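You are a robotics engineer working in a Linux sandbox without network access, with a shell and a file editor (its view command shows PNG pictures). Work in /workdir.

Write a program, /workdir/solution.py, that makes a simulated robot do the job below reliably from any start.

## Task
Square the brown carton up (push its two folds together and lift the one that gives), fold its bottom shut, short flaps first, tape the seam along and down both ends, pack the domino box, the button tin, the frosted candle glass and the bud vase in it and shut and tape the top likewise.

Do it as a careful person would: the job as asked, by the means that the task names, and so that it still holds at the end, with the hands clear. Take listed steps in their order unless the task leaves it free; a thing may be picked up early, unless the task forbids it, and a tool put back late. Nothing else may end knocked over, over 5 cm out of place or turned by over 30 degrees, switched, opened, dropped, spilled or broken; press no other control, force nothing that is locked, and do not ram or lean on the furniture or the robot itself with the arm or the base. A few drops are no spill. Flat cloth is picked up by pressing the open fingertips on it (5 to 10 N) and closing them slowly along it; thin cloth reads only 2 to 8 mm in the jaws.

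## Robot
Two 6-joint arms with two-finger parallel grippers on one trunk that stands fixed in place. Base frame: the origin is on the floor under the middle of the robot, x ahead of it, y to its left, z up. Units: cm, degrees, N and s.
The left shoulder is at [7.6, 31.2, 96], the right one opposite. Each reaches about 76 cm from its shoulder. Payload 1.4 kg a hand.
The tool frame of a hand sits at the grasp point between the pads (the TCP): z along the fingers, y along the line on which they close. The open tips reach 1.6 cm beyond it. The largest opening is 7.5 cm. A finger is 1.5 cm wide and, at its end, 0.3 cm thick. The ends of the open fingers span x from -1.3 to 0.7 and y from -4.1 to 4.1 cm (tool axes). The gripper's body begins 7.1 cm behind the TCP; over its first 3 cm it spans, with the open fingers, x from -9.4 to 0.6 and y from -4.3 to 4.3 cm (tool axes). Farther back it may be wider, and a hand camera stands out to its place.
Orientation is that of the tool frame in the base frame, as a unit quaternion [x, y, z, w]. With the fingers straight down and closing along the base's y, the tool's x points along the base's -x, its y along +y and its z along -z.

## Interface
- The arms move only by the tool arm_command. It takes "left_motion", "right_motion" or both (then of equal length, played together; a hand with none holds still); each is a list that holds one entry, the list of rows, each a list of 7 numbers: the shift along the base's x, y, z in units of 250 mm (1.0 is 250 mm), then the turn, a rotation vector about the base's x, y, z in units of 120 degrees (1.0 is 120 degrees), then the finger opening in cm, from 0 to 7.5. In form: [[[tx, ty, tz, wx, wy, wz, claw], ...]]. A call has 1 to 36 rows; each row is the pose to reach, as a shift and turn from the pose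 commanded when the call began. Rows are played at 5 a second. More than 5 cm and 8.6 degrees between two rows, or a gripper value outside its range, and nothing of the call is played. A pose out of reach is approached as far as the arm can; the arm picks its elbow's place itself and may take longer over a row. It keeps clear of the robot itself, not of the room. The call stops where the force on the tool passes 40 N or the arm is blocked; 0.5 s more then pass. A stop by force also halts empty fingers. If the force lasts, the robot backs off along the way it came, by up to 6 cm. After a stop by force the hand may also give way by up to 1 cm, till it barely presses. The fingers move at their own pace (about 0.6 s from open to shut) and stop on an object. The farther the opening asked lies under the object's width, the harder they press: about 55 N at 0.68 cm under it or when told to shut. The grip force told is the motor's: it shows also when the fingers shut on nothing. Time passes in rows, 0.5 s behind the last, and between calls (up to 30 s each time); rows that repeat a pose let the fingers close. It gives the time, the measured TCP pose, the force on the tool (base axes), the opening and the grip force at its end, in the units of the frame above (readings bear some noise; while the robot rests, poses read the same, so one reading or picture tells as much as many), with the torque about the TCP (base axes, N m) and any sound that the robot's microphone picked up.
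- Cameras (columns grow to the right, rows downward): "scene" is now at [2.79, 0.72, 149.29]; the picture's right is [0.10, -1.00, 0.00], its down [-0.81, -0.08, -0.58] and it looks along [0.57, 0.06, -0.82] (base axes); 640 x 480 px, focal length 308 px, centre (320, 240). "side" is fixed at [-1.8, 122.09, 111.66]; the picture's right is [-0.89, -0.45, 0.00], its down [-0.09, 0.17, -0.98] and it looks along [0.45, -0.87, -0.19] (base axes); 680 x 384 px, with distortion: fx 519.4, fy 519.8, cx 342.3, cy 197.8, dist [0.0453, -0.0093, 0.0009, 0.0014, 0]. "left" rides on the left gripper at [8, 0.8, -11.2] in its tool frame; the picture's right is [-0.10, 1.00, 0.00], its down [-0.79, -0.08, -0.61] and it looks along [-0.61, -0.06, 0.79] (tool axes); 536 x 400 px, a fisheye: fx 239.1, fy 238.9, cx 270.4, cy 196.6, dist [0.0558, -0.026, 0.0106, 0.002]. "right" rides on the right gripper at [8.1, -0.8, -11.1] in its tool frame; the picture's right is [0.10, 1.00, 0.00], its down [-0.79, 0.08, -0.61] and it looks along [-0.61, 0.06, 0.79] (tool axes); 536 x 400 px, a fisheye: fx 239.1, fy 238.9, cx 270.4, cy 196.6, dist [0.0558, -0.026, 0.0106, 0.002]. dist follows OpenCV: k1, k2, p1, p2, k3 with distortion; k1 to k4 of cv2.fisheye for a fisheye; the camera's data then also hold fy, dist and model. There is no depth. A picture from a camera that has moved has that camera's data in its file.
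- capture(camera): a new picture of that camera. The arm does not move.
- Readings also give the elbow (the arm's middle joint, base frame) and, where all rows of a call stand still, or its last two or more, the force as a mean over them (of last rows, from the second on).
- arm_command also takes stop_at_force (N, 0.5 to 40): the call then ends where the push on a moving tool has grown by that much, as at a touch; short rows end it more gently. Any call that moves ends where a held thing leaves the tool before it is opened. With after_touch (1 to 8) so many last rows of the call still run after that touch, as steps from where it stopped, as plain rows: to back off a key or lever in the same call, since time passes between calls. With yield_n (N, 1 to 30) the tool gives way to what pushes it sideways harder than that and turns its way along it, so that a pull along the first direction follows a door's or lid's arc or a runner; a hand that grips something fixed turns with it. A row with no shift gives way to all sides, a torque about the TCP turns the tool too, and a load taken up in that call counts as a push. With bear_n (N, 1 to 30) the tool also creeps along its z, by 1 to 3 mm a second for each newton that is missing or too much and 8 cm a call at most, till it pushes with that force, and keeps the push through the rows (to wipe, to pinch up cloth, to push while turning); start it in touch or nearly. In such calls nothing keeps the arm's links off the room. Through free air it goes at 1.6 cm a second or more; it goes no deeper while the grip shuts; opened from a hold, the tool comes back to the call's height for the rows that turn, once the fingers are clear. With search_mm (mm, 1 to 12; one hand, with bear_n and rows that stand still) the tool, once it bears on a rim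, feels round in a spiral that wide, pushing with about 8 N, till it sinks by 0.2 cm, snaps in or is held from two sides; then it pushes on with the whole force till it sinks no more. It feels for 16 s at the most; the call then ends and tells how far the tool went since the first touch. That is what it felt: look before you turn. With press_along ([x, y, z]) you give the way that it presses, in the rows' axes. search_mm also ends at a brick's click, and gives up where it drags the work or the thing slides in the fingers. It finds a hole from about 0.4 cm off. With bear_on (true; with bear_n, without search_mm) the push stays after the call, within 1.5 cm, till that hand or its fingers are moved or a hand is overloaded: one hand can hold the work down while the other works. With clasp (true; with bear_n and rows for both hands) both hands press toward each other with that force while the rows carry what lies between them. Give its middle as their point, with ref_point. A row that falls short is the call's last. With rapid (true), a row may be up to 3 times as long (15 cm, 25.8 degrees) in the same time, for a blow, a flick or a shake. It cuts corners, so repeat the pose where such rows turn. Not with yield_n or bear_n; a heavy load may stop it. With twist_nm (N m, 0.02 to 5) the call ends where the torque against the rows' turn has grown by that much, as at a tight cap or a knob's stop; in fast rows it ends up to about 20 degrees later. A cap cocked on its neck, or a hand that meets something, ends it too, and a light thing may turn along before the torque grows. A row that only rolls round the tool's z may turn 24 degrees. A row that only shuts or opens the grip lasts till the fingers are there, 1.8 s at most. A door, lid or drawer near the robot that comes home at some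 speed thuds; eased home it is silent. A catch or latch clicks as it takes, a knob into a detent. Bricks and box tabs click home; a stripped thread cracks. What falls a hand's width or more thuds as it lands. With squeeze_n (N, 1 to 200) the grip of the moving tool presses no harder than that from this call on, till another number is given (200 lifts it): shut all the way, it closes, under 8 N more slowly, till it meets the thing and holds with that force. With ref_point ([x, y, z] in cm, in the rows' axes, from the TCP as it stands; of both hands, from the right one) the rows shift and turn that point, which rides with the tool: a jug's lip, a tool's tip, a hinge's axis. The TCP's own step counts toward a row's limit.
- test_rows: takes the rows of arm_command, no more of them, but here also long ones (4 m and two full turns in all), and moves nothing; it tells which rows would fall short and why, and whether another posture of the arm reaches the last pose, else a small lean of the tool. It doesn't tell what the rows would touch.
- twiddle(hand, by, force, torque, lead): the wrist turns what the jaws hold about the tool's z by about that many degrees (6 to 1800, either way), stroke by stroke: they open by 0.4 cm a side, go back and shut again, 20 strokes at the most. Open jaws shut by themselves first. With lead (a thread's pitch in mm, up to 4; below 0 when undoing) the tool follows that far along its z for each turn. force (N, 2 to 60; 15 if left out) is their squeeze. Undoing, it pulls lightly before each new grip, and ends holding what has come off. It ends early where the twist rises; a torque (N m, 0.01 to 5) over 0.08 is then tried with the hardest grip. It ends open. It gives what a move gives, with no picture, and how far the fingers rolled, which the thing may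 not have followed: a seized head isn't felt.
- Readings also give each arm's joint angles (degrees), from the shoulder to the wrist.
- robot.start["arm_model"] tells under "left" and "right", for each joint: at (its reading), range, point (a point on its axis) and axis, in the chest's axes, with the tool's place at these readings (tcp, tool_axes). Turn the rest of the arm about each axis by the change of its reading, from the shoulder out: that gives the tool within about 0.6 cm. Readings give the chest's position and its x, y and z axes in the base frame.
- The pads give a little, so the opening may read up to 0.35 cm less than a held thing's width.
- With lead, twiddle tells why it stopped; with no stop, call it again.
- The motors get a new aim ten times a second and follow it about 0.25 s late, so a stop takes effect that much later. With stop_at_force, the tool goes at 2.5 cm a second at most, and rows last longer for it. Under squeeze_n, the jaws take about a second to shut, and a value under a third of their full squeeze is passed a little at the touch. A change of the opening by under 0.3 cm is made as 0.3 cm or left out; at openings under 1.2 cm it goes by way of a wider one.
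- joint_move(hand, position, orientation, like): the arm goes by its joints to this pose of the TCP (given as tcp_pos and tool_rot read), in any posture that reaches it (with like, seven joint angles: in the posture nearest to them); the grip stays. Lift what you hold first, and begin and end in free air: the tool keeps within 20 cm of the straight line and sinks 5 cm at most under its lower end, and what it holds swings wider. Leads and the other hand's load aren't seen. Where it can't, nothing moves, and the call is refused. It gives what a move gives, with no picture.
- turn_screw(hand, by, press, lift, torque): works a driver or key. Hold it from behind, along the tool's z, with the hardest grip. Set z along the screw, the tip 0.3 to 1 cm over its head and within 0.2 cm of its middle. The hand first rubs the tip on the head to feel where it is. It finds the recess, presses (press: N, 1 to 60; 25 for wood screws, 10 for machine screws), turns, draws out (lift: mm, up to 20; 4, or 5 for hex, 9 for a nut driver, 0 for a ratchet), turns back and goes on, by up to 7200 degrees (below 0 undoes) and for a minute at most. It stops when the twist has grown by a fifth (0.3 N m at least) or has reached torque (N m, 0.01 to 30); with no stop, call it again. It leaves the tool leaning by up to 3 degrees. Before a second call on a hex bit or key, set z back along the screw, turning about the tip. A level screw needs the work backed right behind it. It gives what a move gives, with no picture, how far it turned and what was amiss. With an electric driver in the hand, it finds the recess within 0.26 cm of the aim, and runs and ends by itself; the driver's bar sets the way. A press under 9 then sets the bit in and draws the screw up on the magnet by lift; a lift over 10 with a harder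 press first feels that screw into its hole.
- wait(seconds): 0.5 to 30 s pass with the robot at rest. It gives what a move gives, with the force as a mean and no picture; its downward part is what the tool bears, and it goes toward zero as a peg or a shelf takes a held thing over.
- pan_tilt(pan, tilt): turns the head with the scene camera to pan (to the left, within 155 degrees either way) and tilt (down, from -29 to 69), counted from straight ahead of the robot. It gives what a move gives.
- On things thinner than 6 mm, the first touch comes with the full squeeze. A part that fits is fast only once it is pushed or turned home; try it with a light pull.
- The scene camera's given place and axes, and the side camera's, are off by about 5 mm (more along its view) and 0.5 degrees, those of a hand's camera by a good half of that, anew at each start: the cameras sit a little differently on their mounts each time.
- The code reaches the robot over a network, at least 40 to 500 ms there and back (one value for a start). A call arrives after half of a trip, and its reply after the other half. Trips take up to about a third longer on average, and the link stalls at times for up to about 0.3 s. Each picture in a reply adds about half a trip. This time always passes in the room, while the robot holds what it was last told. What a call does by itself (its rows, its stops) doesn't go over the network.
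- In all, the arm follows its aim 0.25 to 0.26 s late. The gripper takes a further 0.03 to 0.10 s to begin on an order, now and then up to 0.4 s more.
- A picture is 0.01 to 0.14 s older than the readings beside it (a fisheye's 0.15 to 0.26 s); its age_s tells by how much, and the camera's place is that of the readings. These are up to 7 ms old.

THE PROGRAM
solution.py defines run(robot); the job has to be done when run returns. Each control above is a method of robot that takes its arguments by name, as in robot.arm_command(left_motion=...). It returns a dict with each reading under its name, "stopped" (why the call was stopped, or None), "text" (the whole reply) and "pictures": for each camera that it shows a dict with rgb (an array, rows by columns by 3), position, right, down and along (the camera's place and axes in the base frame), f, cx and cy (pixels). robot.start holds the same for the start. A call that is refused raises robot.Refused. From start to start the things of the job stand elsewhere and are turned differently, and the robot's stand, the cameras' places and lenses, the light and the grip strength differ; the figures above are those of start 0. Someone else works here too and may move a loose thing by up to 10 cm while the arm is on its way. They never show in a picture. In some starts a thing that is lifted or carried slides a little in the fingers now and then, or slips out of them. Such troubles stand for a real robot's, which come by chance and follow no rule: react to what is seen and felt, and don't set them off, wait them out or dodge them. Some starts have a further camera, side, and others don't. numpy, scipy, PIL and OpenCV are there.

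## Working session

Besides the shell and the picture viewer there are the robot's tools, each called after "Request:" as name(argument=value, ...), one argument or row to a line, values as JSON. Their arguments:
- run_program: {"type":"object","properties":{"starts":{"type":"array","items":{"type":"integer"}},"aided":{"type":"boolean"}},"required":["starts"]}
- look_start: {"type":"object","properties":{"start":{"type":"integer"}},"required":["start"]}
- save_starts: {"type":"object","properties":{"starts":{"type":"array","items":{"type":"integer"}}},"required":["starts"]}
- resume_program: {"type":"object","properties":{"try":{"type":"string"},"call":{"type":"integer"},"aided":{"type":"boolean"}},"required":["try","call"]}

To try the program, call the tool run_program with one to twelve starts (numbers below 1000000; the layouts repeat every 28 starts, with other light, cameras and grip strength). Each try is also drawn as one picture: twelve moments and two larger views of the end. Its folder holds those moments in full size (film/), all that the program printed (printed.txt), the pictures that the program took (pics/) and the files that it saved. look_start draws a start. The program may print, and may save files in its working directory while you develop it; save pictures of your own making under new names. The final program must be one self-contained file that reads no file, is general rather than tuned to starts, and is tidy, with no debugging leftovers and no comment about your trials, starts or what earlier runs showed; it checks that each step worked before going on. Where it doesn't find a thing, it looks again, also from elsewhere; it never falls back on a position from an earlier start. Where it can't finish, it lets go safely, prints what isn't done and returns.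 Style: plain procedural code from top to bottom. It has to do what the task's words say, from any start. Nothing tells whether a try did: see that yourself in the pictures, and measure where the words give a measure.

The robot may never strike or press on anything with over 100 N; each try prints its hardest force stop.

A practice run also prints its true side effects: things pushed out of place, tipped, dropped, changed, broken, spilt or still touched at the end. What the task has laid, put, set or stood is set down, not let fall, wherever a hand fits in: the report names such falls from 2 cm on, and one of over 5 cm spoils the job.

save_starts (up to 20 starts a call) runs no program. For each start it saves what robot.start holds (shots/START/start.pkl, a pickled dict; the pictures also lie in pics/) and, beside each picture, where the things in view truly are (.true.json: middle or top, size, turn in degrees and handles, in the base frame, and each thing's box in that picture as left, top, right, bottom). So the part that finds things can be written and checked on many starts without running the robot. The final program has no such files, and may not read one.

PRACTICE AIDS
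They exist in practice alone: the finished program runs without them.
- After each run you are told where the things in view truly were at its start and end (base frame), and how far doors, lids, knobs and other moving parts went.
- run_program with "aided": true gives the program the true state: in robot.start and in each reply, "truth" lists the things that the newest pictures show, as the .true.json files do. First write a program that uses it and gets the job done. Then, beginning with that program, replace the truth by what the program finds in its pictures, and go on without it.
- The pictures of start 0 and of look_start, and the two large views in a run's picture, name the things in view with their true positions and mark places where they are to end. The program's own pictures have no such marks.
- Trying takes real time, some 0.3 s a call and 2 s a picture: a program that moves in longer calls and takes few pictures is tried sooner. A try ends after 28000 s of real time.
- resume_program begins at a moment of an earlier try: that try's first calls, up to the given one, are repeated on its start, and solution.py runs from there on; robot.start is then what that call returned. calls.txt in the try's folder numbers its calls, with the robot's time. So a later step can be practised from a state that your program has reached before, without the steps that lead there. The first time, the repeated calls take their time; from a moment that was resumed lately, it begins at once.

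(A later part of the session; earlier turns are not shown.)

View /workdir/runs/143_start300/film.png

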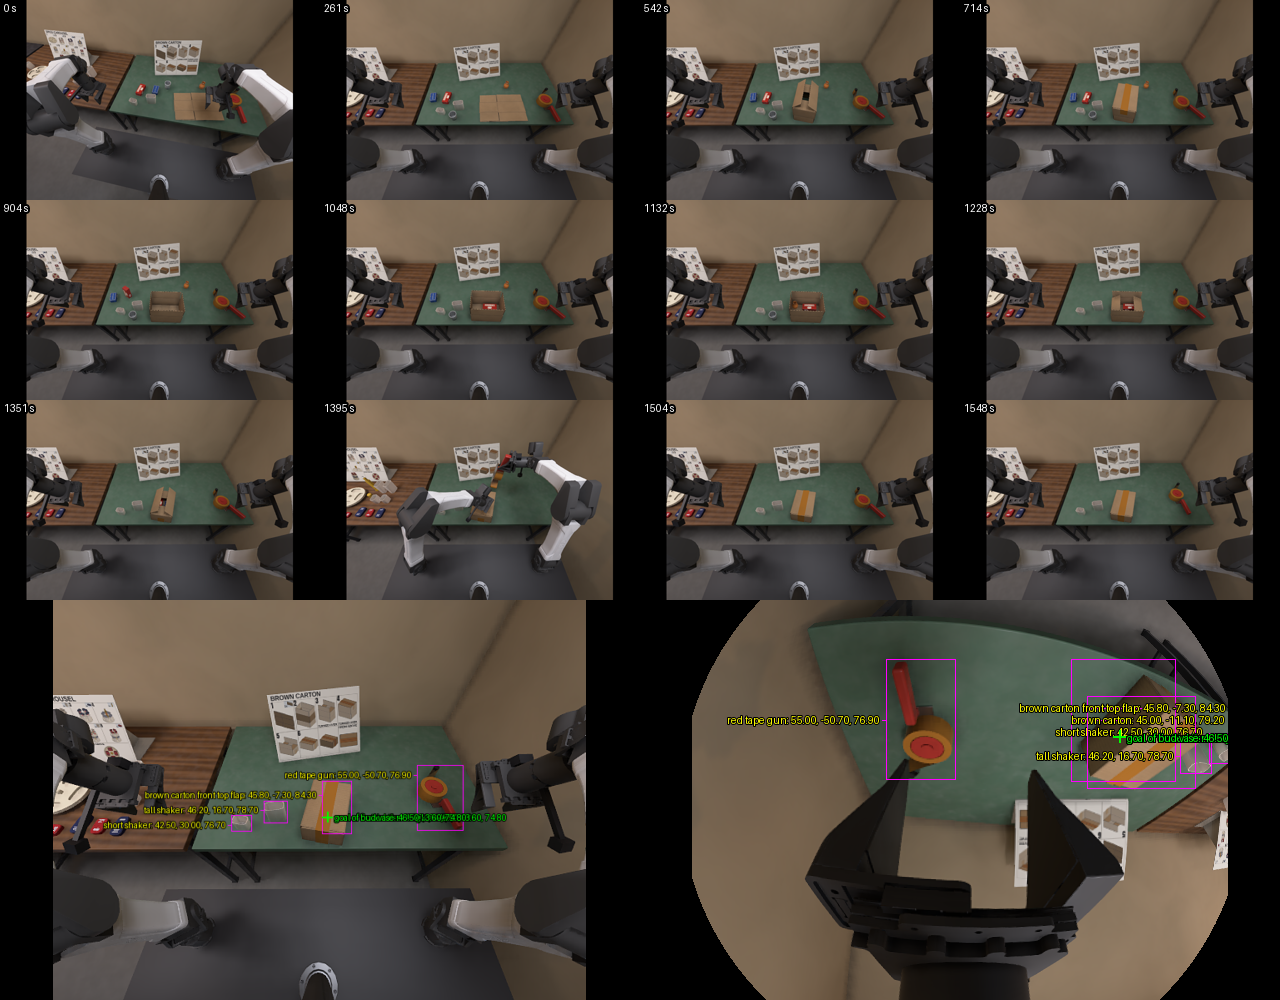

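View /workdir/runs/143_start302/film.png

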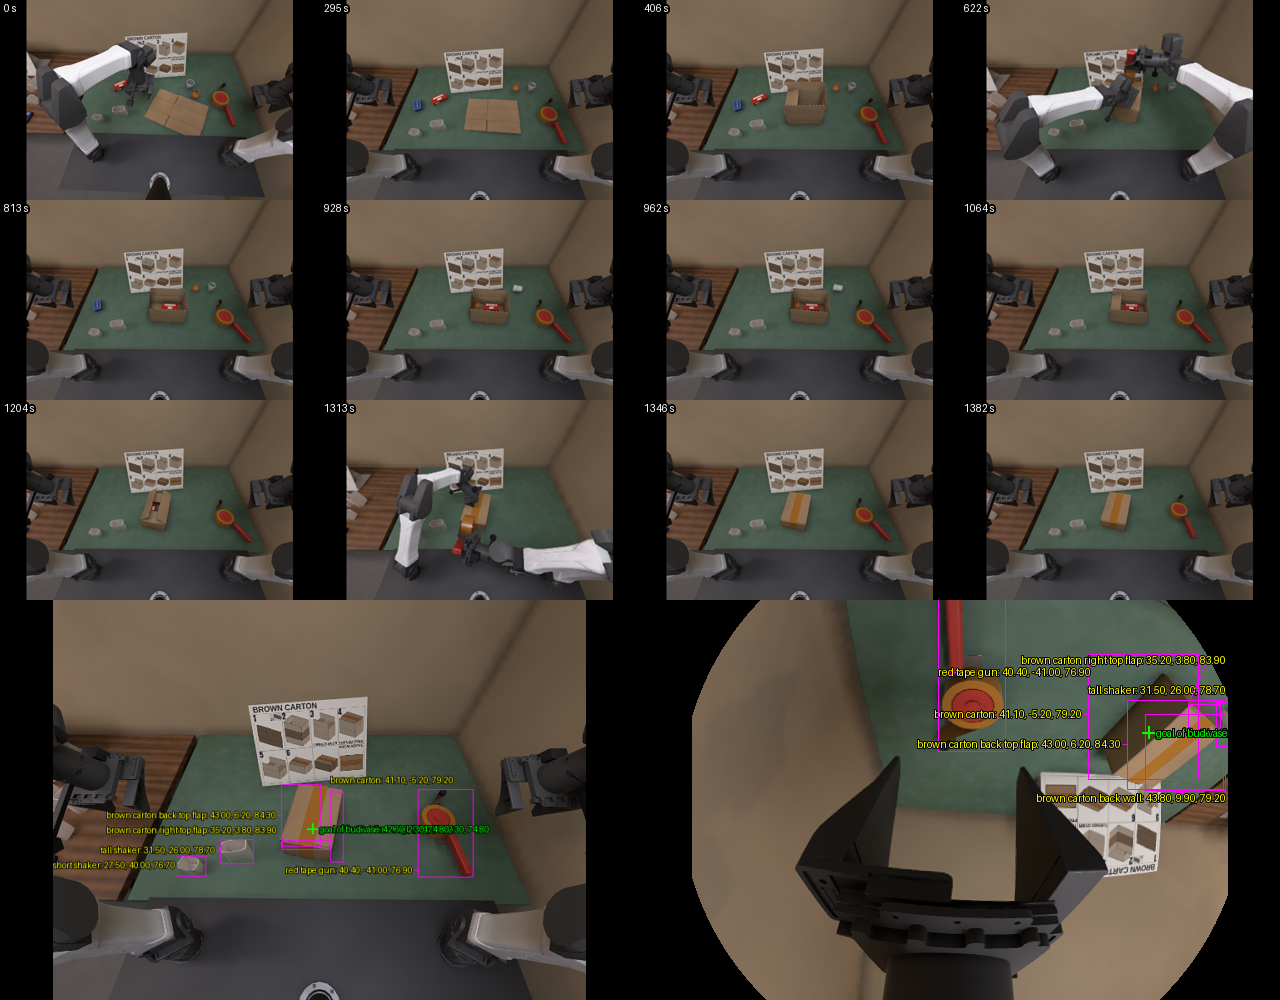

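```bash
cd /workdir && cat src/30_world.py src/32_vision.py
```

```text
# ---------------------------------------------------------------- what stands on the table

SIZE = {
    'domino box': (11.0, 5.0, 3.4), 'button tin': (8.5, 5.2, 3.4), 'frosted candle glass': (5.4, 5.4, 6.4),
    'bud vase': (4.8, 4.8, 7.2), 'tape gun': (30.7, 12.5, 5.8), 'tall shaker': (7.6, 3.9, 9.5),
    'short shaker': (6.0, 3.9, 5.5), 'leaflet': (1.0, 42.0, 29.7),
}
WORLD = {}      # for each thing that has been found: its middle and its turn
EDGES = {}      # the table's near, right and left edge
PACKED = []     # the things that are in the carton
PLACES = {}     # where the carton is to be for each kind of work
CARTON = {}     # how the carton was last seen
GUESSES = []    # how it may have become since

# How the carton's axes (across, along, toward the end being worked on) lie in each of its stances.
LYING = np.column_stack([Z, Y, -X])
STANDING = np.eye(3)
ON_END = np.column_stack([-Y, Z, -X])
FLAT = 88.7     # the shear of the flat carton
TAPING = 79.0   # the carton's turn for taping, at which the gun's arm reaches both ends and passes the other arm


def block_of(name, place=None):
    """The middle, axes and half sizes of a block round a thing, where it stands or at another place."""
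    (middle, turn), size = place or WORLD[name], vec(*SIZE[name])
    axes = rot(Z, turn) @ rot(Y, 30 * (name == 'leaflet'))
    return vec(*middle[:2], TABLE) + axes[:, 2] * size[2] / 2, axes, size / 2


def blocks_of(name, place=None):
    """Blocks that fit a thing closely: the tape gun's handle is much slimmer than its head."""
    middle, axes, half = block_of(name, place)
    if name != 'tape gun':
        return [(middle, axes, half)]
    return [(middle + axes @ vec(-9, -1.75, 0), axes, vec(6.4, 1.3, 2)), (middle + axes @ vec(6.5, 0, 0), axes, vec(8.9, 6.3, 2.9))]


def side_wall():
    """The room's wall that runs along the table's right edge, as a block."""
    return vec(50, EDGES['right'] - 11.5, 100), np.eye(3), vec(80, 10, 100)


def is_round(name):
    return SIZE[name][0] == SIZE[name][1]


def has_toppled(name):
    return name in TOPPLED and not is_round(name)


def inside_table(p):
    return np.min([p[0] - EDGES['near'], p[1] - EDGES['right'], EDGES['left'] - p[1]], axis=0)


# ---------------------------------------------------------------- seeing

# Redness and blueness against the table's green, the least and the most brightness, and the spread of the hue.
COLOURS = {
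    'card': (0.415, -0.12, -2.0, 1.2, 0.05), 'red': (1.1, 0.0, -1.5, 1.0, 0.15), 'blue': (-0.1, 0.55, -1.5, 0.8, 0.2),
    'orange': (0.65, -0.52, -1.2, 0.8, 0.13), 'grey': (0.19, 0.17, -0.45, 1.0, 0.04), 'beige': (0.21, 0.07, -0.2, 0.7, 0.04),
    'white': (0.24, 0.12, 0.55, 2.0, 0.08), 'shaded grey': (0.16, 0.05, -1.0, 0.6, 0.15),
}
GREEN = {}      # the table's colour in each camera


def project(pic, points):
    """The pixels at which a picture shows these points."""
    x, y, z = np.moveaxis((points - pic['position']) @ pic['axes'], -1, 0)
    if pic.get('model') == 'fisheye':
        r = np.hypot(x, y) + 1e-9
        a = np.minimum(np.arctan2(r, z), 1.6)
        scale = a * np.polyval([*pic['dist'][3::-1], 1], a * a) / r
    else:
        scale = 1 / np.maximum(z, 1e-3)
    return np.stack([pic['cx'] + pic['f'] * x * scale, pic['cy'] + pic['f'] * y * scale], -1)


def righted(pic, flaws):
    """A picture with the place and axes that its camera truly has, given these flaws."""
    position, axes = pic['as read']
    if pic['camera'] in SIDE:
        (p, R), (q, Q) = (chain(pic['camera'], pic['joints'], known)[:2] for known in (FLAWLESS, flaws))
        position, axes = q + Q @ R.T @ (position - p), Q @ R.T @ axes
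    return dict(pic, position=position + axes @ flaws[9:12], axes=axes @ turned(flaws[12:]))


def read_picture(camera, pic):
    """Adds to a picture each pixel's redness, blueness and brightness against the table's."""
    logs = np.log(cv2.GaussianBlur(pic['rgb'].astype(np.float32), (0, 0), 0.7) + 4)
    red, green, blue = np.moveaxis(logs, -1, 0)
    table = (red - green < -0.08) & (np.abs(blue - green + 0.15) < 0.2) & (green > 3.5)
    if table.sum() > 4000 or camera not in GREEN:
        GREEN[camera] = np.median(logs[table], axis=0) if table.any() else np.log(vec(76, 92, 79))
    red, green, blue = np.moveaxis(logs - GREEN[camera].astype(np.float32), -1, 0)
    pic = dict(pic, tints=np.dstack([red - green, blue - green, (red + green + blue) / 3, np.ones_like(red)]),
               cx=pic['cx'] - 0.5, cy=pic['cy'] - 0.5, camera=camera, joints=joints(camera) if camera in SIDE else None)
    pic['as read'] = vec(*pic['position']), np.column_stack([pic['right'], pic['down'], pic['along']])
    return righted(pic, FLAWS[camera])


def picture(camera):
    """Takes a picture; with a hand's camera, once the arm has stopped swaying."""
    for _ in range(6 * (camera in SIDE)):
        before = pose(camera)[0]
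        call('wait', seconds=0.5)
        if np.linalg.norm(pose(camera)[0] - before) < 0.4:
            break
    return read_picture(camera, call('capture', camera=camera)['pictures'][camera])


def likeness(tints, colour):
    """For each pixel: 1 where it has the colour, -1 where it shows the table, 0 where it shows something else."""
    u, v, dim, bright, spread = COLOURS[colour]
    redness, blueness, light, free = np.moveaxis(tints, -1, 0)
    part = (redness * u + blueness * v) / (u * u + v * v)
    astray = np.hypot(redness - np.clip(part, -0.3, 1.35) * u, blueness - np.clip(part, -0.3, 1.35) * v)
    fits = np.clip(2 - astray / np.maximum(spread * part, 0.06), 0, 1) * np.where(part < 0.5, light < 0.4, (light > dim) & (light < bright))
    return np.clip(4 * part - 2, -1, 1) * fits * free


def sample(image, pixels):
    return cv2.remap(image.astype(np.float32), pixels.astype(np.float32), None, cv2.INTER_LINEAR)


def from_above(pic, image, level, step=1.0):
    """The image laid on a level over the table, with the place of each of its cells."""
    places = np.stack([*np.mgrid[14:100:step, -78:64:step], np.full(np.mgrid[14:100:step, -78:64:step][0].shape, level)], -1)
    return sample(image, project(pic, places)), places


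def zoomed(pic, points, margin, size):
    """The part of a picture that shows these points and a margin around them, enlarged to a given size."""
    pixels = project(pic, np.vstack([points + margin * way for way in (X, -X, Y, -Y)]))
    low, high = np.maximum(pixels.min(0), -50), np.minimum(pixels.max(0), 700)
    scale = size / max((high - low).max(), 10)
    shape = np.maximum((high - low) * scale, 4).astype(int)
    tints = cv2.warpAffine(pic['tints'], np.column_stack([np.eye(2), -low]) * scale, tuple(shape.tolist()))
    return dict(pic, tints=tints, f=pic['f'] * scale, cx=(pic['cx'] - low[0]) * scale, cy=(pic['cy'] - low[1]) * scale)


def paint(pic, parts):
    """An image that holds in each pixel the number of the last of these convex parts that covers it."""
    labels = np.zeros(pic['tints'].shape[:2], np.uint8)
    for number, points in enumerate(parts, 1):
        hull = cv2.convexHull(np.clip(project(pic, points) * 16, -1e6, 1e6).astype(np.int32))
        cv2.fillConvexPoly(labels, hull, number, shift=4)
    return labels


def climb(worth, start, steps, rounds=4):
    """Changes numbers by ever smaller steps for as long as their worth grows."""
    best, value = np.array(start, float), worth(start)
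    for level in range(rounds):
        for _ in range(8):
            before = value
            for change in np.diag(steps)[np.nonzero(steps)] / 2 ** level:
                for trial in (best + change, best - change):
                    new = worth(trial)
                    if new > value:
                        best, value = trial, new
                        break
            if value == before:
                break
    return best, value


def brick(size, middle):
    return np.array(list(itertools.product((-0.5, 0.5), repeat=3))) * size + middle


def rounded(*rings, middle=(0, 0)):
    """Points on level rings (radius, height)."""
    return np.array([(middle[0] + r * cos(a), middle[1] + r * sin(a), z) for r, z in rings for a in range(0, 360, 20)])


def shape_of(name):
    """The coloured convex parts of a thing, as it stands or lies on the table."""
    length, width, height = SIZE[name]
    if name == 'tape gun':
        return [('red', brick((12.6, 2.0, 3.6), (-9.0, -1.75, 2.9))), ('orange', rounded((5.3, 0.6), (5.3, 5.4), middle=(3.5, 0.8))),
                ('red', rounded((3.4, 5.6), middle=(3.5, 0.8)))]
    if name == 'leaflet':
        return [('white', brick((0, width, height), (0, 0, height / 2)) @ rot(Y, 30).T)]
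    if 'shaker' in name:
        return [('beige', np.vstack([rounded((1.6, 0.3), (2.2, height - 0.4), middle=(end * (length / 2 - 1.7), 0)) for end in (1, -1)]))]
    if name in ('domino box', 'button tin'):
        return [('red' if name == 'domino box' else 'blue', brick(SIZE[name], (0, 0, height / 2)))]
    if name == 'bud vase':
        parts = [('orange', rounded((1.7, 0), (2.4, 1.5), (2.4, 3.0), (1.3, 5.0))), ('orange', rounded((1.2, 5.0), (1.4, 7.1)))]
    else:
        parts = [('grey', rounded((2.2, 0.6), (2.75, 6.6)))]
    return parts if is_round(name) else [(colour, points @ rot(Y, 90).T + vec(-length, 0, height) / 2) for colour, points in parts]


def placed(shape, x, y, turn):
    return [points @ rot(Z, turn).T + vec(x, y, TABLE) for _, points in shape]


def parts_of(name):
    return placed(shape_of(name), *WORLD[name][0][:2], WORLD[name][1]) if name in WORLD else []


def spill(like, inside):
    """How much of a colour shows just outside an outline."""
    rim = ndimage.binary_dilation(inside, iterations=8) & ~ndimage.binary_dilation(inside, iterations=3)
    return np.maximum(like, 0)[rim].sum() / max(rim.sum(), 1)


def fit_thing(pic, name, place, reach=4.0):
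    """Fits a thing's outline near a place. Gives how well it shows there (1 at best), and its place."""
    shape = shape_of(name)
    start = vec(*place[0][:2], place[1])
    view = zoomed(pic, np.vstack(placed(shape, *start)), reach, 150)
    maps = [likeness(view['tints'], 'shaded grey' if colour == 'grey' and pic['camera'] in SIDE else colour) for colour, _ in shape]

    def worth(numbers):
        labels = paint(view, placed(shape, *numbers))
        return sum(like[labels == number].sum() for number, like in enumerate(maps, 1))
    steps = vec(1.6, 1.6, 0 if is_round(name) else 12)
    best, value = climb(worth, start, steps, 5)
    inside = paint(view, placed(shape, *best)) > 0
    area = max(view['tints'][inside, 3].sum(), 0.6 * inside.sum(), 200)
    return value / area - spill(np.max(maps, axis=0), inside), (best[:2], best[2])


def find_thing(pic, name):
    """Tries the likeliest spots on the table for a thing. Gives how well it shows at the best one, and its place."""
    colour, points = shape_of(name)[name == 'tape gun']
    middle = points.mean(0)
    like, places = from_above(pic, likeness(pic['tints'], colour), TABLE + middle[2])
    blur = min(SIZE[name][1] / 3, 8)
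    blobs = ndimage.gaussian_filter(np.maximum(like, 0), blur) - ndimage.gaussian_filter(np.maximum(like, 0), 2 * blur)
    peaks = (blobs == ndimage.maximum_filter(blobs, 5)) & (inside_table(np.moveaxis(places, -1, 0)) > -1)
    turns = [0] if is_round(name) or name == 'leaflet' else range(0, 360 if name == 'tape gun' or has_toppled(name) else 180, 45)
    found = [fit_thing(pic, name, WORLD[name])] if name in WORLD else []
    if not found or found[0][0] < 0.65:
        for spot in places[peaks][np.argsort(-blobs[peaks])[:3]]:
            found += [fit_thing(pic, name, (spot - rot(Z, turn) @ middle, turn), reach=6) for turn in turns]
    return max(found, key=lambda one: one[0], default=(0, None))


def find_either_way(pic, name):
    """Finds a thing that may stand or lie on its side, which only a picture from close by can tell."""
    shows, place = find_thing(pic, name)
    length, width, height = size = SIZE[name]
    SIZE[name] = (height, width, length) if name in TOPPLED else (length, height, width)
    other = find_thing(pic, name)
    print('either', name, size, 10 * shows, 10 * other[0])
    if other[0] > max(shows + 0.12, 0.55):
        return other
    SIZE[name] = size
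    return shows, place


def claim(pic, parts):
    """Marks the pixels of something that has been found, so that they count for nothing else."""
    pic['tints'][ndimage.binary_dilation(paint(pic, parts) > 0), 3] = 0


def find_edges(pic):
    green, places = from_above(pic, np.hypot(pic['tints'][..., 0], pic['tints'][..., 1]) < 0.1, TABLE, 0.5)
    top = places[ndimage.binary_opening(green > 0.5, iterations=2)]
    if len(top) < 4000:
        raise Trouble('the table is not to be seen')
    EDGES.update(near=np.percentile(top[:, 0], 0.3), right=np.percentile(top[:, 1], 0.2), left=np.percentile(top[:, 1], 99.8))


def carton_panels(numbers):
    """The corners of the carton's walls and flaps, and its middle, for x, y, turn, shear and four flap angles."""
    x, y, turn, shear, *flaps = numbers
    across, along = 7.67 * vec(cos(shear), sin(shear), 0), 11.17 * Y
    panels = []
    for middle, half, height, angle in zip((across, -across, along, -along), (along, along, across, across), (5.1, 5.1, 4.7, 4.7), flaps):
        out = unit(np.cross(half, Z))
        out *= np.sign(out @ middle)
        middle, narrow = middle + 0.17 * out, half - 0.2 * unit(half)
        low, high = middle - height * Z, middle + height * Z
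        rim = high + 7.5 * (cos(angle) * Z - sin(angle) * out)
        foot = low - 7.5 * (out if CARTON['shut'] else Z)
        panels += [(low - half, low + half, high + half, high - half), (high - narrow, high + narrow, rim + narrow, rim - narrow),
                   (low - narrow, low + narrow, foot + narrow, foot - narrow)]
    panels = np.array(panels) @ (rot(Z, turn) @ CARTON['stance']).T
    mid = vec(x, y, TABLE - panels[..., 2].min())
    return panels + mid, mid


def carton_numbers():
    return vec(*CARTON['mid'][:2], CARTON['turn'], CARTON['shear'], *CARTON['flaps'])


def fit_carton(pic, start):
    """Fits the carton's outline and the edges between its panels.

    Gives how much of the picture that explains, how well it shows (1 at best), and its numbers."""
    view = zoomed(pic, carton_panels(start)[0].reshape(-1, 3), 6, 260)
    card, tape = likeness(view['tints'], 'card'), likeness(view['tints'], 'orange')
    like = np.where(tape > 0, np.maximum(tape, card), card)
    behind = paint(view, parts_of('leaflet')) > 0
    like[behind] -= np.maximum(likeness(view['tints'], 'white'), 0)[behind] + 0.2 * (like[behind] <= 0)
    weight, light = np.maximum(card, 0), np.clip(view['tints'][..., 2], -0.3, 0.7)
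    layers = [(like - 6 * weight * light ** 2).ravel(), weight.ravel(), (weight * light).ravel()]

    def labels(numbers):
        panels = carton_panels(numbers)[0]
        middles = panels.mean(1)
        return paint(view, panels[np.argsort(middles[:, 2] - np.linalg.norm(middles - pic['position'], axis=1))])

    def worth(numbers):
        each = labels(numbers).ravel()
        gain, area, total = (np.bincount(each, layer, 13)[1:] for layer in layers)
        unlikely = 5 * np.abs((numbers - start)[3:]).sum() + 50 * np.maximum(numbers[4:] - 98, 0).sum()
        return gain.sum() + 6 * (total ** 2 / (area + 1e-3)).sum() - unlikely
    locked = abs(CARTON['shear']) > 80 or CARTON['shut'] or max(CARTON['flaps'][2:]) > 70
    best = climb(worth, start, vec(2, 2, 6, 0, 0, 0, 0, 0), 2)[0]
    best, value = climb(worth, best, vec(1, 1, 3, 0 if locked else 6, *[12 * CARTON['stance'][2, 2]] * 4), 5)
    inside = labels(best) > 0
    shows = like[inside].sum() / max(np.abs(like[inside]).sum(), 0.7 * inside.sum(), 200) - 2 * spill(like * ~behind, inside)
    return value * (pic['f'] / view['f']) ** 2, shows, best


def keep_carton(numbers):
    panels, mid = carton_panels(numbers)
    CARTON.update(mid=mid, turn=numbers[2], shear=numbers[3], flaps=list(numbers[4:]))
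    corners = (panels.reshape(-1, 3) - mid) @ rot(Z, numbers[2])
    WORLD['carton'] = (mid + rot(Z, numbers[2]) @ (corners.max(0) + corners.min(0)) / 2, numbers[2])
    SIZE['carton'] = tuple(np.ptp(corners, axis=0))
    return mid, rot(Z, numbers[2])


def expect(**changes):
    """Notes what the next step is to make of the carton."""
    GUESSES.append(dict(GUESSES[-1] if GUESSES else CARTON, **changes))


def see_carton():
    """Looks whether the carton is as it was or as expected, if need be farther around. Gives its middle and its axes."""
    pic, guesses, fits = picture('scene'), GUESSES + [dict(CARTON)], []
    for off in sorted(itertools.product((0, -7, 7), (0, -7, 7), (0, -25, 25)), key=np.count_nonzero):
        for guess in guesses:
            CARTON.update(guess)
            fits.append((*fit_carton(pic, carton_numbers() + vec(*off, 0, 0, 0, 0, 0)), guess))
        _, shows, numbers, guess = max(fits, key=lambda fit: fit[0])
        if shows > 0.85:
            break
    if shows < 0.65:
        CARTON.update(guesses[-1])
        raise Trouble('the carton is not to be made out')
    CARTON.update(guess)
    GUESSES.clear()
    return keep_carton(numbers)


def find_flat(pic):
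    """Finds the flat carton. Its bottom flaps are those that leave the short wall on the left in the upper layer."""
    like, places = from_above(pic, likeness(pic['tints'], 'card'), TABLE + 0.7, 0.5)
    patches = ndimage.label(ndimage.binary_opening(like > 0.3, iterations=3) & (inside_table(np.moveaxis(places, -1, 0)) > -2)
                            & (places[..., 0] < EDGES['near'] + 60))[0]
    if not patches.any():
        return False
    middle, size, turn = cv2.minAreaRect(places[patches == np.bincount(patches.ravel())[1:].argmax() + 1][:, :2].astype(np.float32))
    CARTON.update(stance=LYING, shut=False, shear=-FLAT, flaps=[0, 0, 0, 0])
    _, shows, best = fit_carton(pic, vec(*middle, wrap(turn + 90 * (size[0] > size[1]), 180), -FLAT, 0, 0, 0, 0))
    mid, A = keep_carton(best)
    spots = mid + 0.3 * Z + np.arange(-11, 11.1, 0.5)[:, None, None] * A[:, 0] + np.arange(-6, 6.01, 0.1)[:, None] * A[:, 1]
    light = sample(pic['tints'][..., 2], project(pic, spots)).mean(0)
    groove = (light[:-14] + light[14:]) / 2 - light[7:-7]
    if groove[:40].max() > groove[-40:].max():
        keep_carton(best + vec(0, 0, wrap(best[2] + 180) - best[2], 0, 0, 0, 0, 0))
    print('flat', shows, groove[:40].max() * 100, groove[-40:].max() * 100)
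    if shows < 0.7:
        CARTON.clear()
    return bool(CARTON)


def look(camera='scene', only=SIZE):
    """Finds all that stands on the table, or only some of it. Gives the names of the things that show well."""
    pic, shown = picture(camera), set()
    if not PLACES and camera == 'scene':
        find_edges(pic)
    for name in ('leaflet', 'carton', 'tape gun', 'tall shaker', 'short shaker', *2 * ('bud vase', 'button tin', 'domino box',
                                                                                      'frosted candle glass')):
        if name == 'carton':
            if CARTON or find_flat(pic):
                claim(pic, carton_panels(carton_numbers())[0])
                shown.add(name)
        elif name not in only:
            claim(pic, parts_of(name))
        elif name not in [*PACKED, *shown]:
            shows, place = (find_either_way if camera in SIDE and name in THINGS else find_thing)(pic, name)
            if shows > (0.33 if name in ('leaflet', 'domino box') else 0.45):
                WORLD[name] = (place[0], 0 if is_round(name) else place[1])
                claim(pic, parts_of(name))
                shown.add(name)
    return shown


def look_for(*names):
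    """Looks till these things show well: also with the hands drawn back and the head turned, and with the hands' cameras."""
    missing = set(names) - look()
    for pan in (15, -15):
        if missing:
            move(**{hand: (vec(23, 42 * SIDE[hand], 108), leaning(X, 10), 7.5) for hand in SIDE})
            call('pan_tilt', pan=pan, tilt=55)
            missing -= look()
            call('pan_tilt', pan=0, tilt=55)
    for hand in SIDE:
        if missing and EDGES:
            move(**{hand: swing(hand, (vec(52, 15 * SIDE[hand] - 3, 104), leaning(X, 22), 7.5))})
            missing -= look(hand, missing)
            rest(hand)
    if missing:
        raise Trouble('not found: ' + ', '.join(missing))
```

```bash
cd /workdir && cat src/10_kin.py src/20_motion.py; cat ev.py | head -80
```

```text
"""Makes up a flat carton, tapes its bottom, packs four things in it, and shuts and tapes its top.

Lengths are in cm, angles in degrees, forces in N. A pose is (place, axes) or (place, axes, opening).
"""
import itertools

import cv2
import numpy as np
from scipy import ndimage, optimize
from scipy.spatial.transform import Rotation

X, Y, Z = np.eye(3)
TABLE = 74.0
SIDE = {'left': 1.0, 'right': -1.0}
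OTHER = {'left': 'right', 'right': 'left'}
DOWN = np.diag([-1.0, 1.0, -1.0])


class Trouble(Exception):
    """A step did not work."""


# ---------------------------------------------------------------- geometry

def vec(*numbers):
    return np.array(numbers, float)


def unit(v):
    return np.asarray(v, float) / np.linalg.norm(v)


def capped(v, length):
    return v * min(1.0, length / max(np.linalg.norm(v), 1e-6))


def sin(angle):
    return np.sin(np.radians(angle))


def cos(angle):
    return np.cos(np.radians(angle))


def bearing(v):
    return np.degrees(np.arctan2(v[1], v[0]))


def wrap(angle, period=360):
    return (angle + period / 2) % period - period / 2


def turned(v):
    return cv2.Rodrigues(np.radians(v))[0]


def rot(axis, angle):
    return turned(unit(axis) * angle)


def rotvec(R):
    return Rotation.from_matrix(R).as_rotvec(degrees=True)


def frame(z, x):
    """Tool axes with the fingers along z and the camera side as near to x as may be."""
    z = unit(z)
    x = unit(x - z * np.dot(x, z))
    return np.column_stack([x, np.cross(z, x), z])


def leaning(toward, lean):
    """Tool axes with the fingers down, but pointing toward this side by lean; the camera is on the other side."""
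    return frame(toward * sin(lean) - Z * cos(lean), -toward)


# ---------------------------------------------------------------- the arms

LOW = vec(-148, -88, 2, -88, 2, -118)
HIGH = vec(173, 118, 175, 88, 178, 118)
STIFFNESS = vec(80, 80, 80, 10, 10, 10)
# How far the readings are off: the joints' zeros, the arm's root, and the camera's shift and turn on its mount.
FLAWS = {name: np.zeros(15) for name in ('left', 'right', 'scene')}
FLAWLESS = np.zeros(15)


def joints_for(hand, p, R):
    """The six joint readings of a pose, and the degrees left to the nearest joint's end (below 0: out of reach)."""
    s, flaws = SIDE[hand], FLAWS[hand]
    w = p - 16.63 * R[:, 2] - 4.4 * R[:, 0] - vec(6, 30 * s, 96) - flaws[6:9]
    pan = bearing(w)
    A = rot(Z, -pan) @ R
    pitch = bearing((A[2, 2], A[0, 2])) % 360
    lean = np.degrees(np.arcsin(np.clip(A[1, 2], -1, 1)))
    out, up = np.hypot(w[0], w[1]) - 2 - 7.4 * sin(pitch), w[2] - 7.4 * cos(pitch)
    stretch = (out ** 2 + up ** 2 - 26.4 ** 2 - 25.224 ** 2) / (2 * 26.4 * 25.224)
    bend = np.degrees(np.arccos(np.clip(stretch, -1, 1)))
    shoulder = bearing((up, out)) - bearing((26.4 + 25.224 * cos(bend), 25.224 * sin(bend)))
    elbow = bend + 13.76
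    roll = bearing(((rot(Y, pitch) @ rot(X, -lean)).T @ A)[:, 0])
    q = vec(-s * pan, shoulder, elbow, pitch - shoulder - elbow, 90 + s * lean, -s * roll) - flaws[:6]
    return q, min((q - LOW).min(), (HIGH - q).min(), bend - 10 if stretch < 1 else -10 - 100 * (stretch - 1))


def chain(hand, q, flaws=None):
    """The tool's place and axes at these joint readings, with a point on each joint's axis and that axis."""
    s, flaws = SIDE[hand], FLAWS[hand] if flaws is None else flaws
    p, R = vec(6, 30 * s, 96) + flaws[6:9], np.eye(3)
    links = (((0, 0, 0), -s * Z, 0), ((2, 0, 0), Y, 0), ((0, 0, 26.4), Y, 90), ((24.5, 0, 6), Y, 90),
             ((0, 0, -7.4), s * X, 90), ((0, 0, 0), s * Z, 0))
    points, axes = [], []
    for (shift, axis, zero), angle in zip(links, q + flaws[:6]):
        p = p + R @ shift
        points.append(p)
        axes.append(R @ axis)
        R = R @ turned(axis * (angle - zero))
    return p + R @ vec(-4.4, 0, -16.63), R @ DOWN, np.array(points), np.array(axes)


def room(hand, p, R):
    return joints_for(hand, p, R)[1]


def reachable(hand, p, R, margin=3.0):
    """The tool's axes, turned as little as is needed for the arm to reach p."""
    for _ in range(30):
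        if room(hand, p, R) >= margin:
            break
        R = max((rot(axis, d) @ R for axis in (X, Y, Z) for d in (-1.5, 1.5)), key=lambda Q: room(hand, p, Q))
    return R


def bending(hand, q, push, at):
    """How far the soft joints give when a point of the tool pushes with this force."""
    p, R, points, axes = chain(hand, q)
    return np.degrees(np.cross(axes, (p + R @ at - points) / 100) @ push / STIFFNESS)


def loaded(hand, p, R, push, at=(0, 0, 1.3)):
    """The pose to ask for so that the arm rests at p, R while a point of the tool pushes with this force."""
    q = joints_for(hand, p, R)[0]
    return chain(hand, q + bending(hand, q, push, at))[:2]


def tips_at(hand, tip, R, opening, push=(0, 0, 0)):
    """The pose that puts the point between the fingertips at tip, pushing with this force."""
    R = reachable(hand, tip - 1.5 * R[:, 2], R, 5)
    return (*loaded(hand, tip - 1.5 * R[:, 2], R, push), opening)


def hand_balls(hand, p, R, opening):
    """Balls (x, y, z, radius) that fill the fingers, the hand, its camera and the wrist."""
    balls = []
    for z, back, half in ((1.3, -0.7, 0.2), (0.2, -1.8, 0.35), (-1.2, -3.0, 0.55), (-2.8, -4.4, 0.75),
                          (-4.4, -6.0, 0.95), (-6.0, -8.3, 1.15)):
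        for x in np.linspace(0.6 - half, back, int(2 - back / 1.3)):
            balls += [(x, s * (opening / 2 + half), z, half) for s in (1, -1)]
    balls += [(x, y, -8.0, 0.95) for x in np.linspace(-8.6, -0.2, 6) for y in np.linspace(-3.5, 3.5, 5)]
    balls += [(-4.4, 0, z, 3.0) for z in (-11, -13, -15, -17.5)] + [(-8.2, 0, -9.6, 1.5)]
    balls += [(x, 0.6 * SIDE[hand], -11.8, 0.6) for x in (0, 1.5, 3, 4.5, 6)] + [(8.4, 0.8 * SIDE[hand], -11.8, 1.9)]
    balls = np.array(balls)
    balls[:, :3] = p + balls[:, :3] @ R.T
    return balls


def arm_balls(hand, p, R):
    """Balls that fill the wrist motor and the two long links."""
    _, _, points, axes = chain(hand, joints_for(hand, p, R)[0])
    balls = [(*(points[4] + SIDE[hand] * d * axes[4]), 4.0) for d in (0.0, 4.0, 8.0)]
    for a, b in ((3, 2), (2, 1)):
        balls += [(*(points[a] + f * (points[b] - points[a])), 4.5) for f in np.linspace(0, 1, 7)]
    return np.array(balls)


def gap_to_block(balls, middle, axes, half):
    """The least distance from the balls to a block (below 0 inside it)."""
    d = np.abs((balls[:, :3] - middle) @ axes) - half
    return (np.linalg.norm(np.maximum(d, 0), axis=1) + np.minimum(d.max(1), 0) - balls[:, 3]).min()


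def gap_to_trunk(balls):
    return (np.maximum(balls[:, 0] - 16.5, balls[:, 2] - 91.5) - balls[:, 3]).min()


# ---------------------------------------------------------------- moving

LINK = {}       # the robot and its last reply
AIM = {}        # for each hand: the pose that is wanted
SENT = {}       # the pose that was commanded for it, as the robot reckons it
HEADING = {}    # the way that each joint last went, from -1 to 1
LOAD = {}       # the weight in the hand, and its place in the tool's axes
TAKEN = {}      # the pose at which the hand took that weight up
EMPTY = (0.0, np.zeros(3))


def begin(robot):
    LINK.update(robot=robot, reply=robot.start)
    for hand in SIDE:
        AIM[hand] = (*pose(hand), float(np.clip(opening(hand), 0, 7.5)))
        SENT[hand] = pose_as_read(hand)
        HEADING[hand], LOAD[hand] = np.zeros(6), EMPTY


def call(name, **arguments):
    robot = LINK['robot']
    try:
        reply = getattr(robot, name)(**arguments)
    except robot.Refused as refusal:
        raise Trouble(f'the robot refused: {refusal}')
    if 'left_tcp_pos' in reply:
        LINK['reply'] = reply
    return reply


def pose_as_read(hand):
    reply = LINK['reply']
    return vec(*reply[hand + '_tcp_pos']), Rotation.from_quat(reply[hand + '_tool_rot']).as_matrix()


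def joints(hand):
    return np.delete(LINK['reply'][hand + '_joint angles'], 2)


def pose(hand):
    return chain(hand, joints(hand))[:2]


def fingertips(hand):
    p, R = pose(hand)
    return p + 1.5 * R[:, 2]


def opening(hand):
    return LINK['reply'][hand + '_gripper_width']


def between(a, b, f):
    return a[0] + f * (b[0] - a[0]), turned(f * rotvec(b[1] @ a[1].T)) @ a[1]


def rows_apart(a, b, shift, turn):
    return max(np.linalg.norm(b[0] - a[0]) / shift, np.linalg.norm(rotvec(b[1] @ a[1].T)) / turn)


def lead(hand, before, after):
    """The command that takes the hand to a pose: each joint is sent ahead by what friction and load keep it back."""
    q = joints_for(hand, *after[:2])[0]
    way = HEADING[hand] = np.clip(HEADING[hand] + (q - joints_for(hand, *before[:2])[0]) / 0.3, -1, 1)
    reach = np.linalg.norm(after[0][:2] - 10 * after[1][:2, 2] - vec(6, 30 * SIDE[hand]))
    lag = vec(0.25, 0.026 * reach, 0.6 if way[2] > 0 else 0.95, 1.2, 0.75, 0.75)
    q = q + way * lag + bending(hand, q, LOAD[hand][0] * Z, LOAD[hand][1])
    return (*chain(hand, np.clip(q, LOW + 0.5, HIGH - 0.5), FLAWLESS)[:2], after[2])


def send(hand):
    """Commands a hand's pose outright. Rows count from the commanded pose, and one that falls short shifts it."""
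    call('joint_move', hand=hand, position=SENT[hand][0].tolist(), like=LINK['reply'][hand + '_joint angles'],
         orientation=Rotation.from_matrix(SENT[hand][1]).as_quat().tolist())


def settle(hand):
    """Sends a hand in free air to its pose again if it has not come to rest there."""
    if rows_apart(pose(hand), AIM[hand], 0.8, 2.2) > 1:
        send(hand)


def halt(hands, stopped):
    """After a call that ended early: makes the poses at which the hands stand their commanded ones, as a stop does.

    A soft arm may count as blocked though it has all but arrived. Then the idle hand just takes up its push again."""
    wanted = dict(AIM)
    for hand in SIDE if stopped else hands:
        AIM[hand], HEADING[hand] = (*pose(hand), AIM[hand][2]), np.zeros(6)
        SENT[hand] = pose_as_read(hand) if LOAD[hand] is EMPTY or opening(hand) < 1.2 else lead(hand, AIM[hand], AIM[hand])[:2]
        if not stopped:
            send(hand)
    if 'was blocked;' not in str(stopped) or any(rows_apart(AIM[hand], wanted[hand], 4.2, 10) > 1 for hand in hands):
        raise Trouble(stopped or 'a pose was out of reach')
    for hand in SIDE.keys() - hands:
        move(**{hand: wanted[hand]}, speed=8)


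def move(left=None, right=None, speed=20.0, turn=38.0, **how):
    """Takes one or both hands through their poses, in step with each other. Gives the sounds heard meanwhile."""
    ways = {hand: way if isinstance(way, list) else [way] for hand, way in (('left', left), ('right', right)) if way}
    track = {hand: [] for hand in ways}
    for k in range(max(map(len, ways.values()))):
        start = dict(AIM)
        goal = {hand: way[min(k, len(way) - 1)] for hand, way in ways.items()}
        count = int(max(rows_apart(start[hand], goal[hand], speed / 5, turn / 5) for hand in ways) + 0.999) or 1
        for f in np.arange(1, count + 1) / count:
            step = {}
            for hand in ways:
                p, R = between(start[hand], goal[hand], f)
                before, AIM[hand] = AIM[hand], (p, reachable(hand, p, R), goal[hand][2])
                step[hand] = (track[hand][-1] if track[hand] else SENT[hand], lead(hand, before, AIM[hand]))
            parts = int(max(rows_apart(*pair, 4.9, 8.5) for pair in step.values())) + 1
            for hand, (a, b) in step.items():
                track[hand] += [(*between(a, b, part / parts), b[2]) for part in range(1, parts + 1)]
    sounds = ''
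    for first in range(0, len(next(iter(track.values()))), 36):
        rows = {hand + '_motion': [[[*((p - SENT[hand][0]) / 25).tolist(), *(rotvec(R @ SENT[hand][1].T) / 120).tolist(),
                                     float(g)] for p, R, g in track[hand][first:first + 36]]] for hand in ways}
        reply = call('arm_command', **rows, **how)
        sounds += str(reply.get('heard', ''))
        if reply['stopped'] or 'out of reach' in reply['text']:
            halt(list(ways), reply['stopped'])
            break
        SENT.update({hand: track[hand][first:first + 36][-1][:2] for hand in ways})
    return sounds


def swing(hand, goal):
    """Poses that take the hand to the goal by turning all joints evenly, without sagging on the way."""
    start = AIM[hand]
    q0, q1 = (joints_for(hand, *end[:2])[0] for end in (start, goal))
    count = int(np.abs(q1 - q0).max() / 12) + 1
    way = []
    for f in np.arange(1, count + 1) / count:
        p, R = chain(hand, q0 + f * (q1 - q0))[:2]
        way.append((vec(*p[:2], max(p[2], start[0][2] + f * (goal[0][2] - start[0][2]))), R, goal[2]))
    return way


def grip(hand, width, force=30):
    """Opens or shuts the fingers where they are, and tells how wide they stand."""
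    try:
        move(**{hand: [(*AIM[hand][:2], width)] * 2}, squeeze_n=force)
    except Trouble:
        if abs(opening(hand) - width) > 0.5:
            raise
    return opening(hand)


def rest(*hands):
    """Takes the hands out to the sides, where they hide little."""
    move(**{hand: swing(hand, (vec(30, 42 * SIDE[hand], 106), leaning(X, 20), 7.5)) for hand in hands}, speed=24)
    for hand in hands:
        settle(hand)


def shifted(hand, by, width=None):
    p, R, g = AIM[hand]
    return p + by, R, g if width is None else width
import ns,re; from ns import *
def caps(run,cam='scene'):
    d=rdir(run)
    nums=[int(m.group(1)) for m in re.finditer(r'#(\d+) capture '+cam,open(d+'/log.txt').read())]
    fs=[f for f in pics(run,cam) if '/000_' not in f][-len(nums):] if nums else []
    R={}
    for e in rec(run): R.setdefault(e['n'],e)
    return [(n,f,R[n]) for n,f in zip(nums,fs)]
def draw(raw,p,best,size=300):
    P=carton_panels(best)[0]; q=project(p,P.reshape(-1,3)); c=(q.min(0)+q.max(0))/2; h=max(np.ptp(q,axis=0))/2+14; k=size/2/h
    a=cv2.warpAffine(gam(bgr(raw['rgb']),0.75),np.column_stack([np.eye(2),h-c])*k,(size,size),flags=cv2.INTER_CUBIC)
    m=P.mean(1); v=dict(p,tints=a,f=p['f']*k,cx=(p['cx']-c[0]+h)*k,cy=(p['cy']-c[1]+h)*k)
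    lab=paint(v,P[np.argsort(m[:,2]-np.linalg.norm(m-p['position'],axis=1))])
    a[:-1,:-1][(lab[1:,:-1]!=lab[:-1,:-1])|(lab[:-1,1:]!=lab[:-1,:-1])]=(255,0,0)
    return a
def restore(e):
    for k,v in e['state'].items():
        if k in('PACKED','GUESSES','MISSED','ASIDE'): getattr(ns,k)[:]=v
        elif hasattr(ns,k): getattr(ns,k).clear(); getattr(ns,k).update(v)
    for c in [CARTON]+GUESSES:
        if c: c['stance']=next(s for s in (LYING,STANDING,ON_END) if np.allclose(s,c['stance']))
```

```bash
cd /workdir && cat ns.py | head -60; cat t41.py; cat t47.py; cat build.py; grep -c "" dev/*.py; awk '$2>820 && $2<1050' runs/143_start300/calls.txt | awk '{printf "%s:%s:%s ", $1,$2,$4}'; echo; ls runs/143_start300/pics | sed -n 150,230p | tr '\n' ' '
```

```text
"""offline namespace with the current src"""
import glob,json,pickle
exec(''.join(open(f).read() for f in sorted(glob.glob('/workdir/src/*.py'))))
from tl import rdir,load,pics,bgr,gam,pin,rec,truth,flat_of,mont
np.set_printoptions(suppress=True,linewidth=200,precision=2)
def rpose(r,h): return vec(*r[h+'_tcp_pos']),Rotation.from_quat(r[h+'_tool_rot']).as_matrix()
def gun_balls(p,R):
    pts=[(4.2+2.3*cos(a),0.9+2.3*sin(a),0,2.9) for a in range(0,360,45)]+[(u,-1.72,-0.7,1.8) for u in (-13.5,-11,-8,-5,-2)]
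    pts+=[(14.1,-5.1,w,1.3) for w in (-1.7,0,1.7)]+[(12.9,-2.6,w,0.8) for w in (-1.7,1.7)]+[(10,-3,w,1.5) for w in (-1.7,1.5)]
    b=np.array(pts); b[:,:3]=p+(b[:,:3]-HANDLE)@(R@WORKING[1].T).T
    return b
def balls(h,P): return np.vstack([hand_balls(h,*P[:2],P[2]),arm_balls(h,*P[:2])])
def bgap(a,b): return float((np.linalg.norm(a[:,None,:3]-b[None,:,:3],axis=2)-a[:,None,3]-b[None,:,3]).min())
from ev import *
import sys, cv2
d='runs/'+sys.argv[1]+'/pics/'
ims=[];L=[]
for n in sys.argv[2:]:
    im=cv2.imread(d+n+'.png')
    if 'scene' in n: im=cv2.resize(im[110:260,170:371],(536,400),interpolation=cv2.INTER_CUBIC)
    ims.append(cv2.resize(gam(im,0.8),(402,300))); L.append(n)
mont(ims,'v/a.png',4,labels=L)
from ev import *
import sys
for e in rec(sys.argv[1]):
    if int(sys.argv[3])<=e['n']<=int(sys.argv[4]) and sys.argv[2] in e['fresh']:
        t=e['truth'][sys.argv[2]]; print(e['n'],e['r'].get('left_tcp_pos'),t['centre'],t.get('yaw'),t.get('tilt'))
"""build.py main.py [run call]...: solution.py = src + hooks + dev overrides + main; build.py final: src without dev calls."""
import sys, glob, pickle, base64, os, zlib, re
src = ''.join(open(f).read() for f in sorted(glob.glob('/workdir/src/*.py')))
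if sys.argv[1] != 'final':
    res = []
    for run, n in zip(sys.argv[2::2], sys.argv[3::2]):
        d = '/workdir/runs/' + run
        d = d if os.path.isdir(d) else sorted(glob.glob(d + '*'))[0]
        f = open(d + '/rec.pkl', 'rb'); hit = None
        while True:
            try: e = pickle.load(f)
            except EOFError: break
            if e['n'] == int(n): hit = e
        assert hit, 'no such call'
        key = list(hit['r']['left_tcp_pos']) + list(hit['r']['right_tcp_pos']) + [hit['r']['time']]
        res.append((key, base64.b64encode(zlib.compress(pickle.dumps({k: hit[k] for k in ('n', 'aim', 'truth', 'state') if k in hit}))).decode()))
    src += open('/workdir/dev/hooks.py').read() + '\nRESUME = %r\n' % res + ''.join(open(f).read() for f in os.environ.get('EXTRA', '').split()) + open(sys.argv[1]).read()
else:
    out = []
    for line in src.split('\n'):
        s = line.strip()
        if re.match(r'(angles|body|tell|mark|roll_log|snap)\(', s) or (s.startswith('print(') and not re.match(r"print\('(Trouble|Not done)", s)):
            continue
        line = re.sub(r'; (angles|body|tell|mark|snap|print)\(.*\)$', '', line).replace('dev_begin', 'begin')
        out.append(line)
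    src = '\n'.join(out)
    assert not re.search(r'\b(angles|body|tell|mark|roll_log|snap)\(', src)
open(os.environ.get('OUT', '/workdir/solution.py'), 'w').write(src)
compile(src, 'solution.py', 'exec')
dev/cal.py:30
dev/cam.py:40
dev/coll.py:28
dev/e1.py:20
dev/e10.py:28
dev/e11.py:9
dev/e12.py:22
dev/e13.py:15
dev/e14.py:31
dev/e15.py:7
dev/e16.py:22
dev/e2.py:41
dev/e3.py:11
dev/e4.py:30
dev/e5.py:32
dev/e6.py:24
dev/e7.py:18
dev/e8.py:21
dev/e9.py:6
dev/ends.py:18
dev/ff.py:32
dev/gun0.py:79
dev/h1.py:20
dev/hooks.py:230
dev/hooks_old.py:157
dev/kin.py:102
dev/m11.py:4
dev/m17.py:4
dev/m20.py:4
dev/main.py:3
dev/map1.py:24
dev/map2.py:33
dev/map3.py:22
dev/mot.py:221
dev/q1.py:12
dev/q2.py:22
dev/sq.py:17
dev/st1.py:112
dev/st2.py:73
dev/st3.py:52
dev/st4.py:41
dev/x1.py:31
421:823.8:arm_command 422:825.0:wait 423:825.3:capture 424:826.9:arm_command 425:828.2:wait 426:828.5:capture 427:830.3:arm_command 428:834.2:arm_command 429:835.5:wait 430:835.8:capture 431:841.4:arm_command 432:844.2:arm_command 433:844.5:capture 434:845.2:capture 435:853.8:arm_command 436:855.0:wait 437:855.3:capture 438:856.6:arm_command 439:858.0:wait 440:858.2:capture 441:860.0:arm_command 442:863.9:arm_command 443:865.3:wait 444:865.5:capture 445:871.2:arm_command 446:874.2:arm_command 447:874.5:capture 448:875.1:capture 449:883.4:arm_command 450:884.7:wait 451:885.0:capture 452:886.1:arm_command 453:887.4:wait 454:887.8:capture 455:889.5:arm_command 456:892.9:arm_command 457:894.3:wait 458:894.5:capture 459:900.7:arm_command 460:903.5:arm_command 461:903.7:capture 462:904.4:capture 463:913.5:arm_command 464:914.8:wait 465:915.1:capture 466:916.3:arm_command 467:917.6:wait 468:917.9:capture 469:919.6:arm_command 470:923.4:arm_command 471:924.6:wait 472:924.9:capture 473:930.5:arm_command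 474:933.4:arm_command 475:933.7:capture 476:934.3:capture 477:943.0:arm_command 478:944.3:wait 479:944.7:capture 480:945.8:arm_command 481:947.0:wait 482:947.3:capture 483:949.3:arm_command 484:953.3:arm_command 485:954.5:wait 486:954.9:capture 487:960.8:arm_command 488:963.9:arm_command 489:964.1:capture 490:964.6:capture 491:973.3:arm_command 492:974.5:wait 493:974.8:capture 494:976.0:arm_command 495:977.2:wait 496:977.5:capture 497:979.6:arm_command 498:981.8:arm_command 499:983.1:wait 500:983.4:capture 501:985.0:arm_command 502:987.4:arm_command 503:988.7:wait 504:990.0:wait 505:990.3:capture 506:993.0:arm_command 507:994.4:arm_command 508:996.4:arm_command 509:997.4:arm_command 510:998.8:arm_command 511:1000.1:arm_command 512:1002.5:arm_command 513:1005.5:arm_command 514:1005.8:capture 515:1006.4:capture 516:1012.2:arm_command 517:1013.5:wait 518:1013.8:capture 519:1014.9:arm_command 520:1016.2:wait 521:1017.4:wait 522:1017.7:capture 523:1019.7:arm_command 524:1021.9:arm_command 525:1023.1:wait 526:1023.4:capture 527:1024.9:arm_command 528:1027.3:arm_command 529:1028.6:wait 530:1028.9:capture 531:1032.4:arm_command 532:1035.6:arm_command 533:1037.6:arm_command 534:1038.6:arm_command 535:1039.9:arm_command 536:1043.5:arm_command 537:1048.0:arm_command 538:1048.2:capture 539:1048.9:capture 540:1049.5:capture 
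431_scene.png 442_scene.json 442_scene.png 443_scene.json 443_scene.png 444_scene.json 444_scene.png 447_left.json 447_left.png 450_left.json 450_left.png 454_left.json 454_left.png 459_scene.json 459_scene.png 460_scene.json 460_scene.png 463_left.json 463_left.png 466_left.json 466_left.png 470_left.json 470_left.png 473_scene.json 473_scene.png 474_scene.json 474_scene.png 477_left.json 477_left.png 480_left.json 480_left.png 484_left.json 484_left.png 487_scene.json 487_scene.png 488_scene.json 488_scene.png 491_left.json 491_left.png 494_left.json 494_left.png 498_left.json 498_left.png 501_scene.json 501_scene.png 502_scene.json 502_scene.png 505_left.json 505_left.png 508_left.json 508_left.png 512_left.json 512_left.png 515_scene.json 515_scene.png 516_scene.json 516_scene.png 519_left.json 519_left.png 522_left.json 522_left.png 526_left.json 526_left.png 529_scene.json 529_scene.png 530_scene.json 530_scene.png 533_left.json 533_left.png 536_left.json 536_left.png 540_left.json 540_left.png 545_left.json 545_left.png 554_scene.json 554_scene.png 555_scene.json 555_scene.png 558_left.json 558_left.png 
```

```bash
cd /workdir && cat dev/main.py | head -220
```

```text
run = guarded(run)
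```

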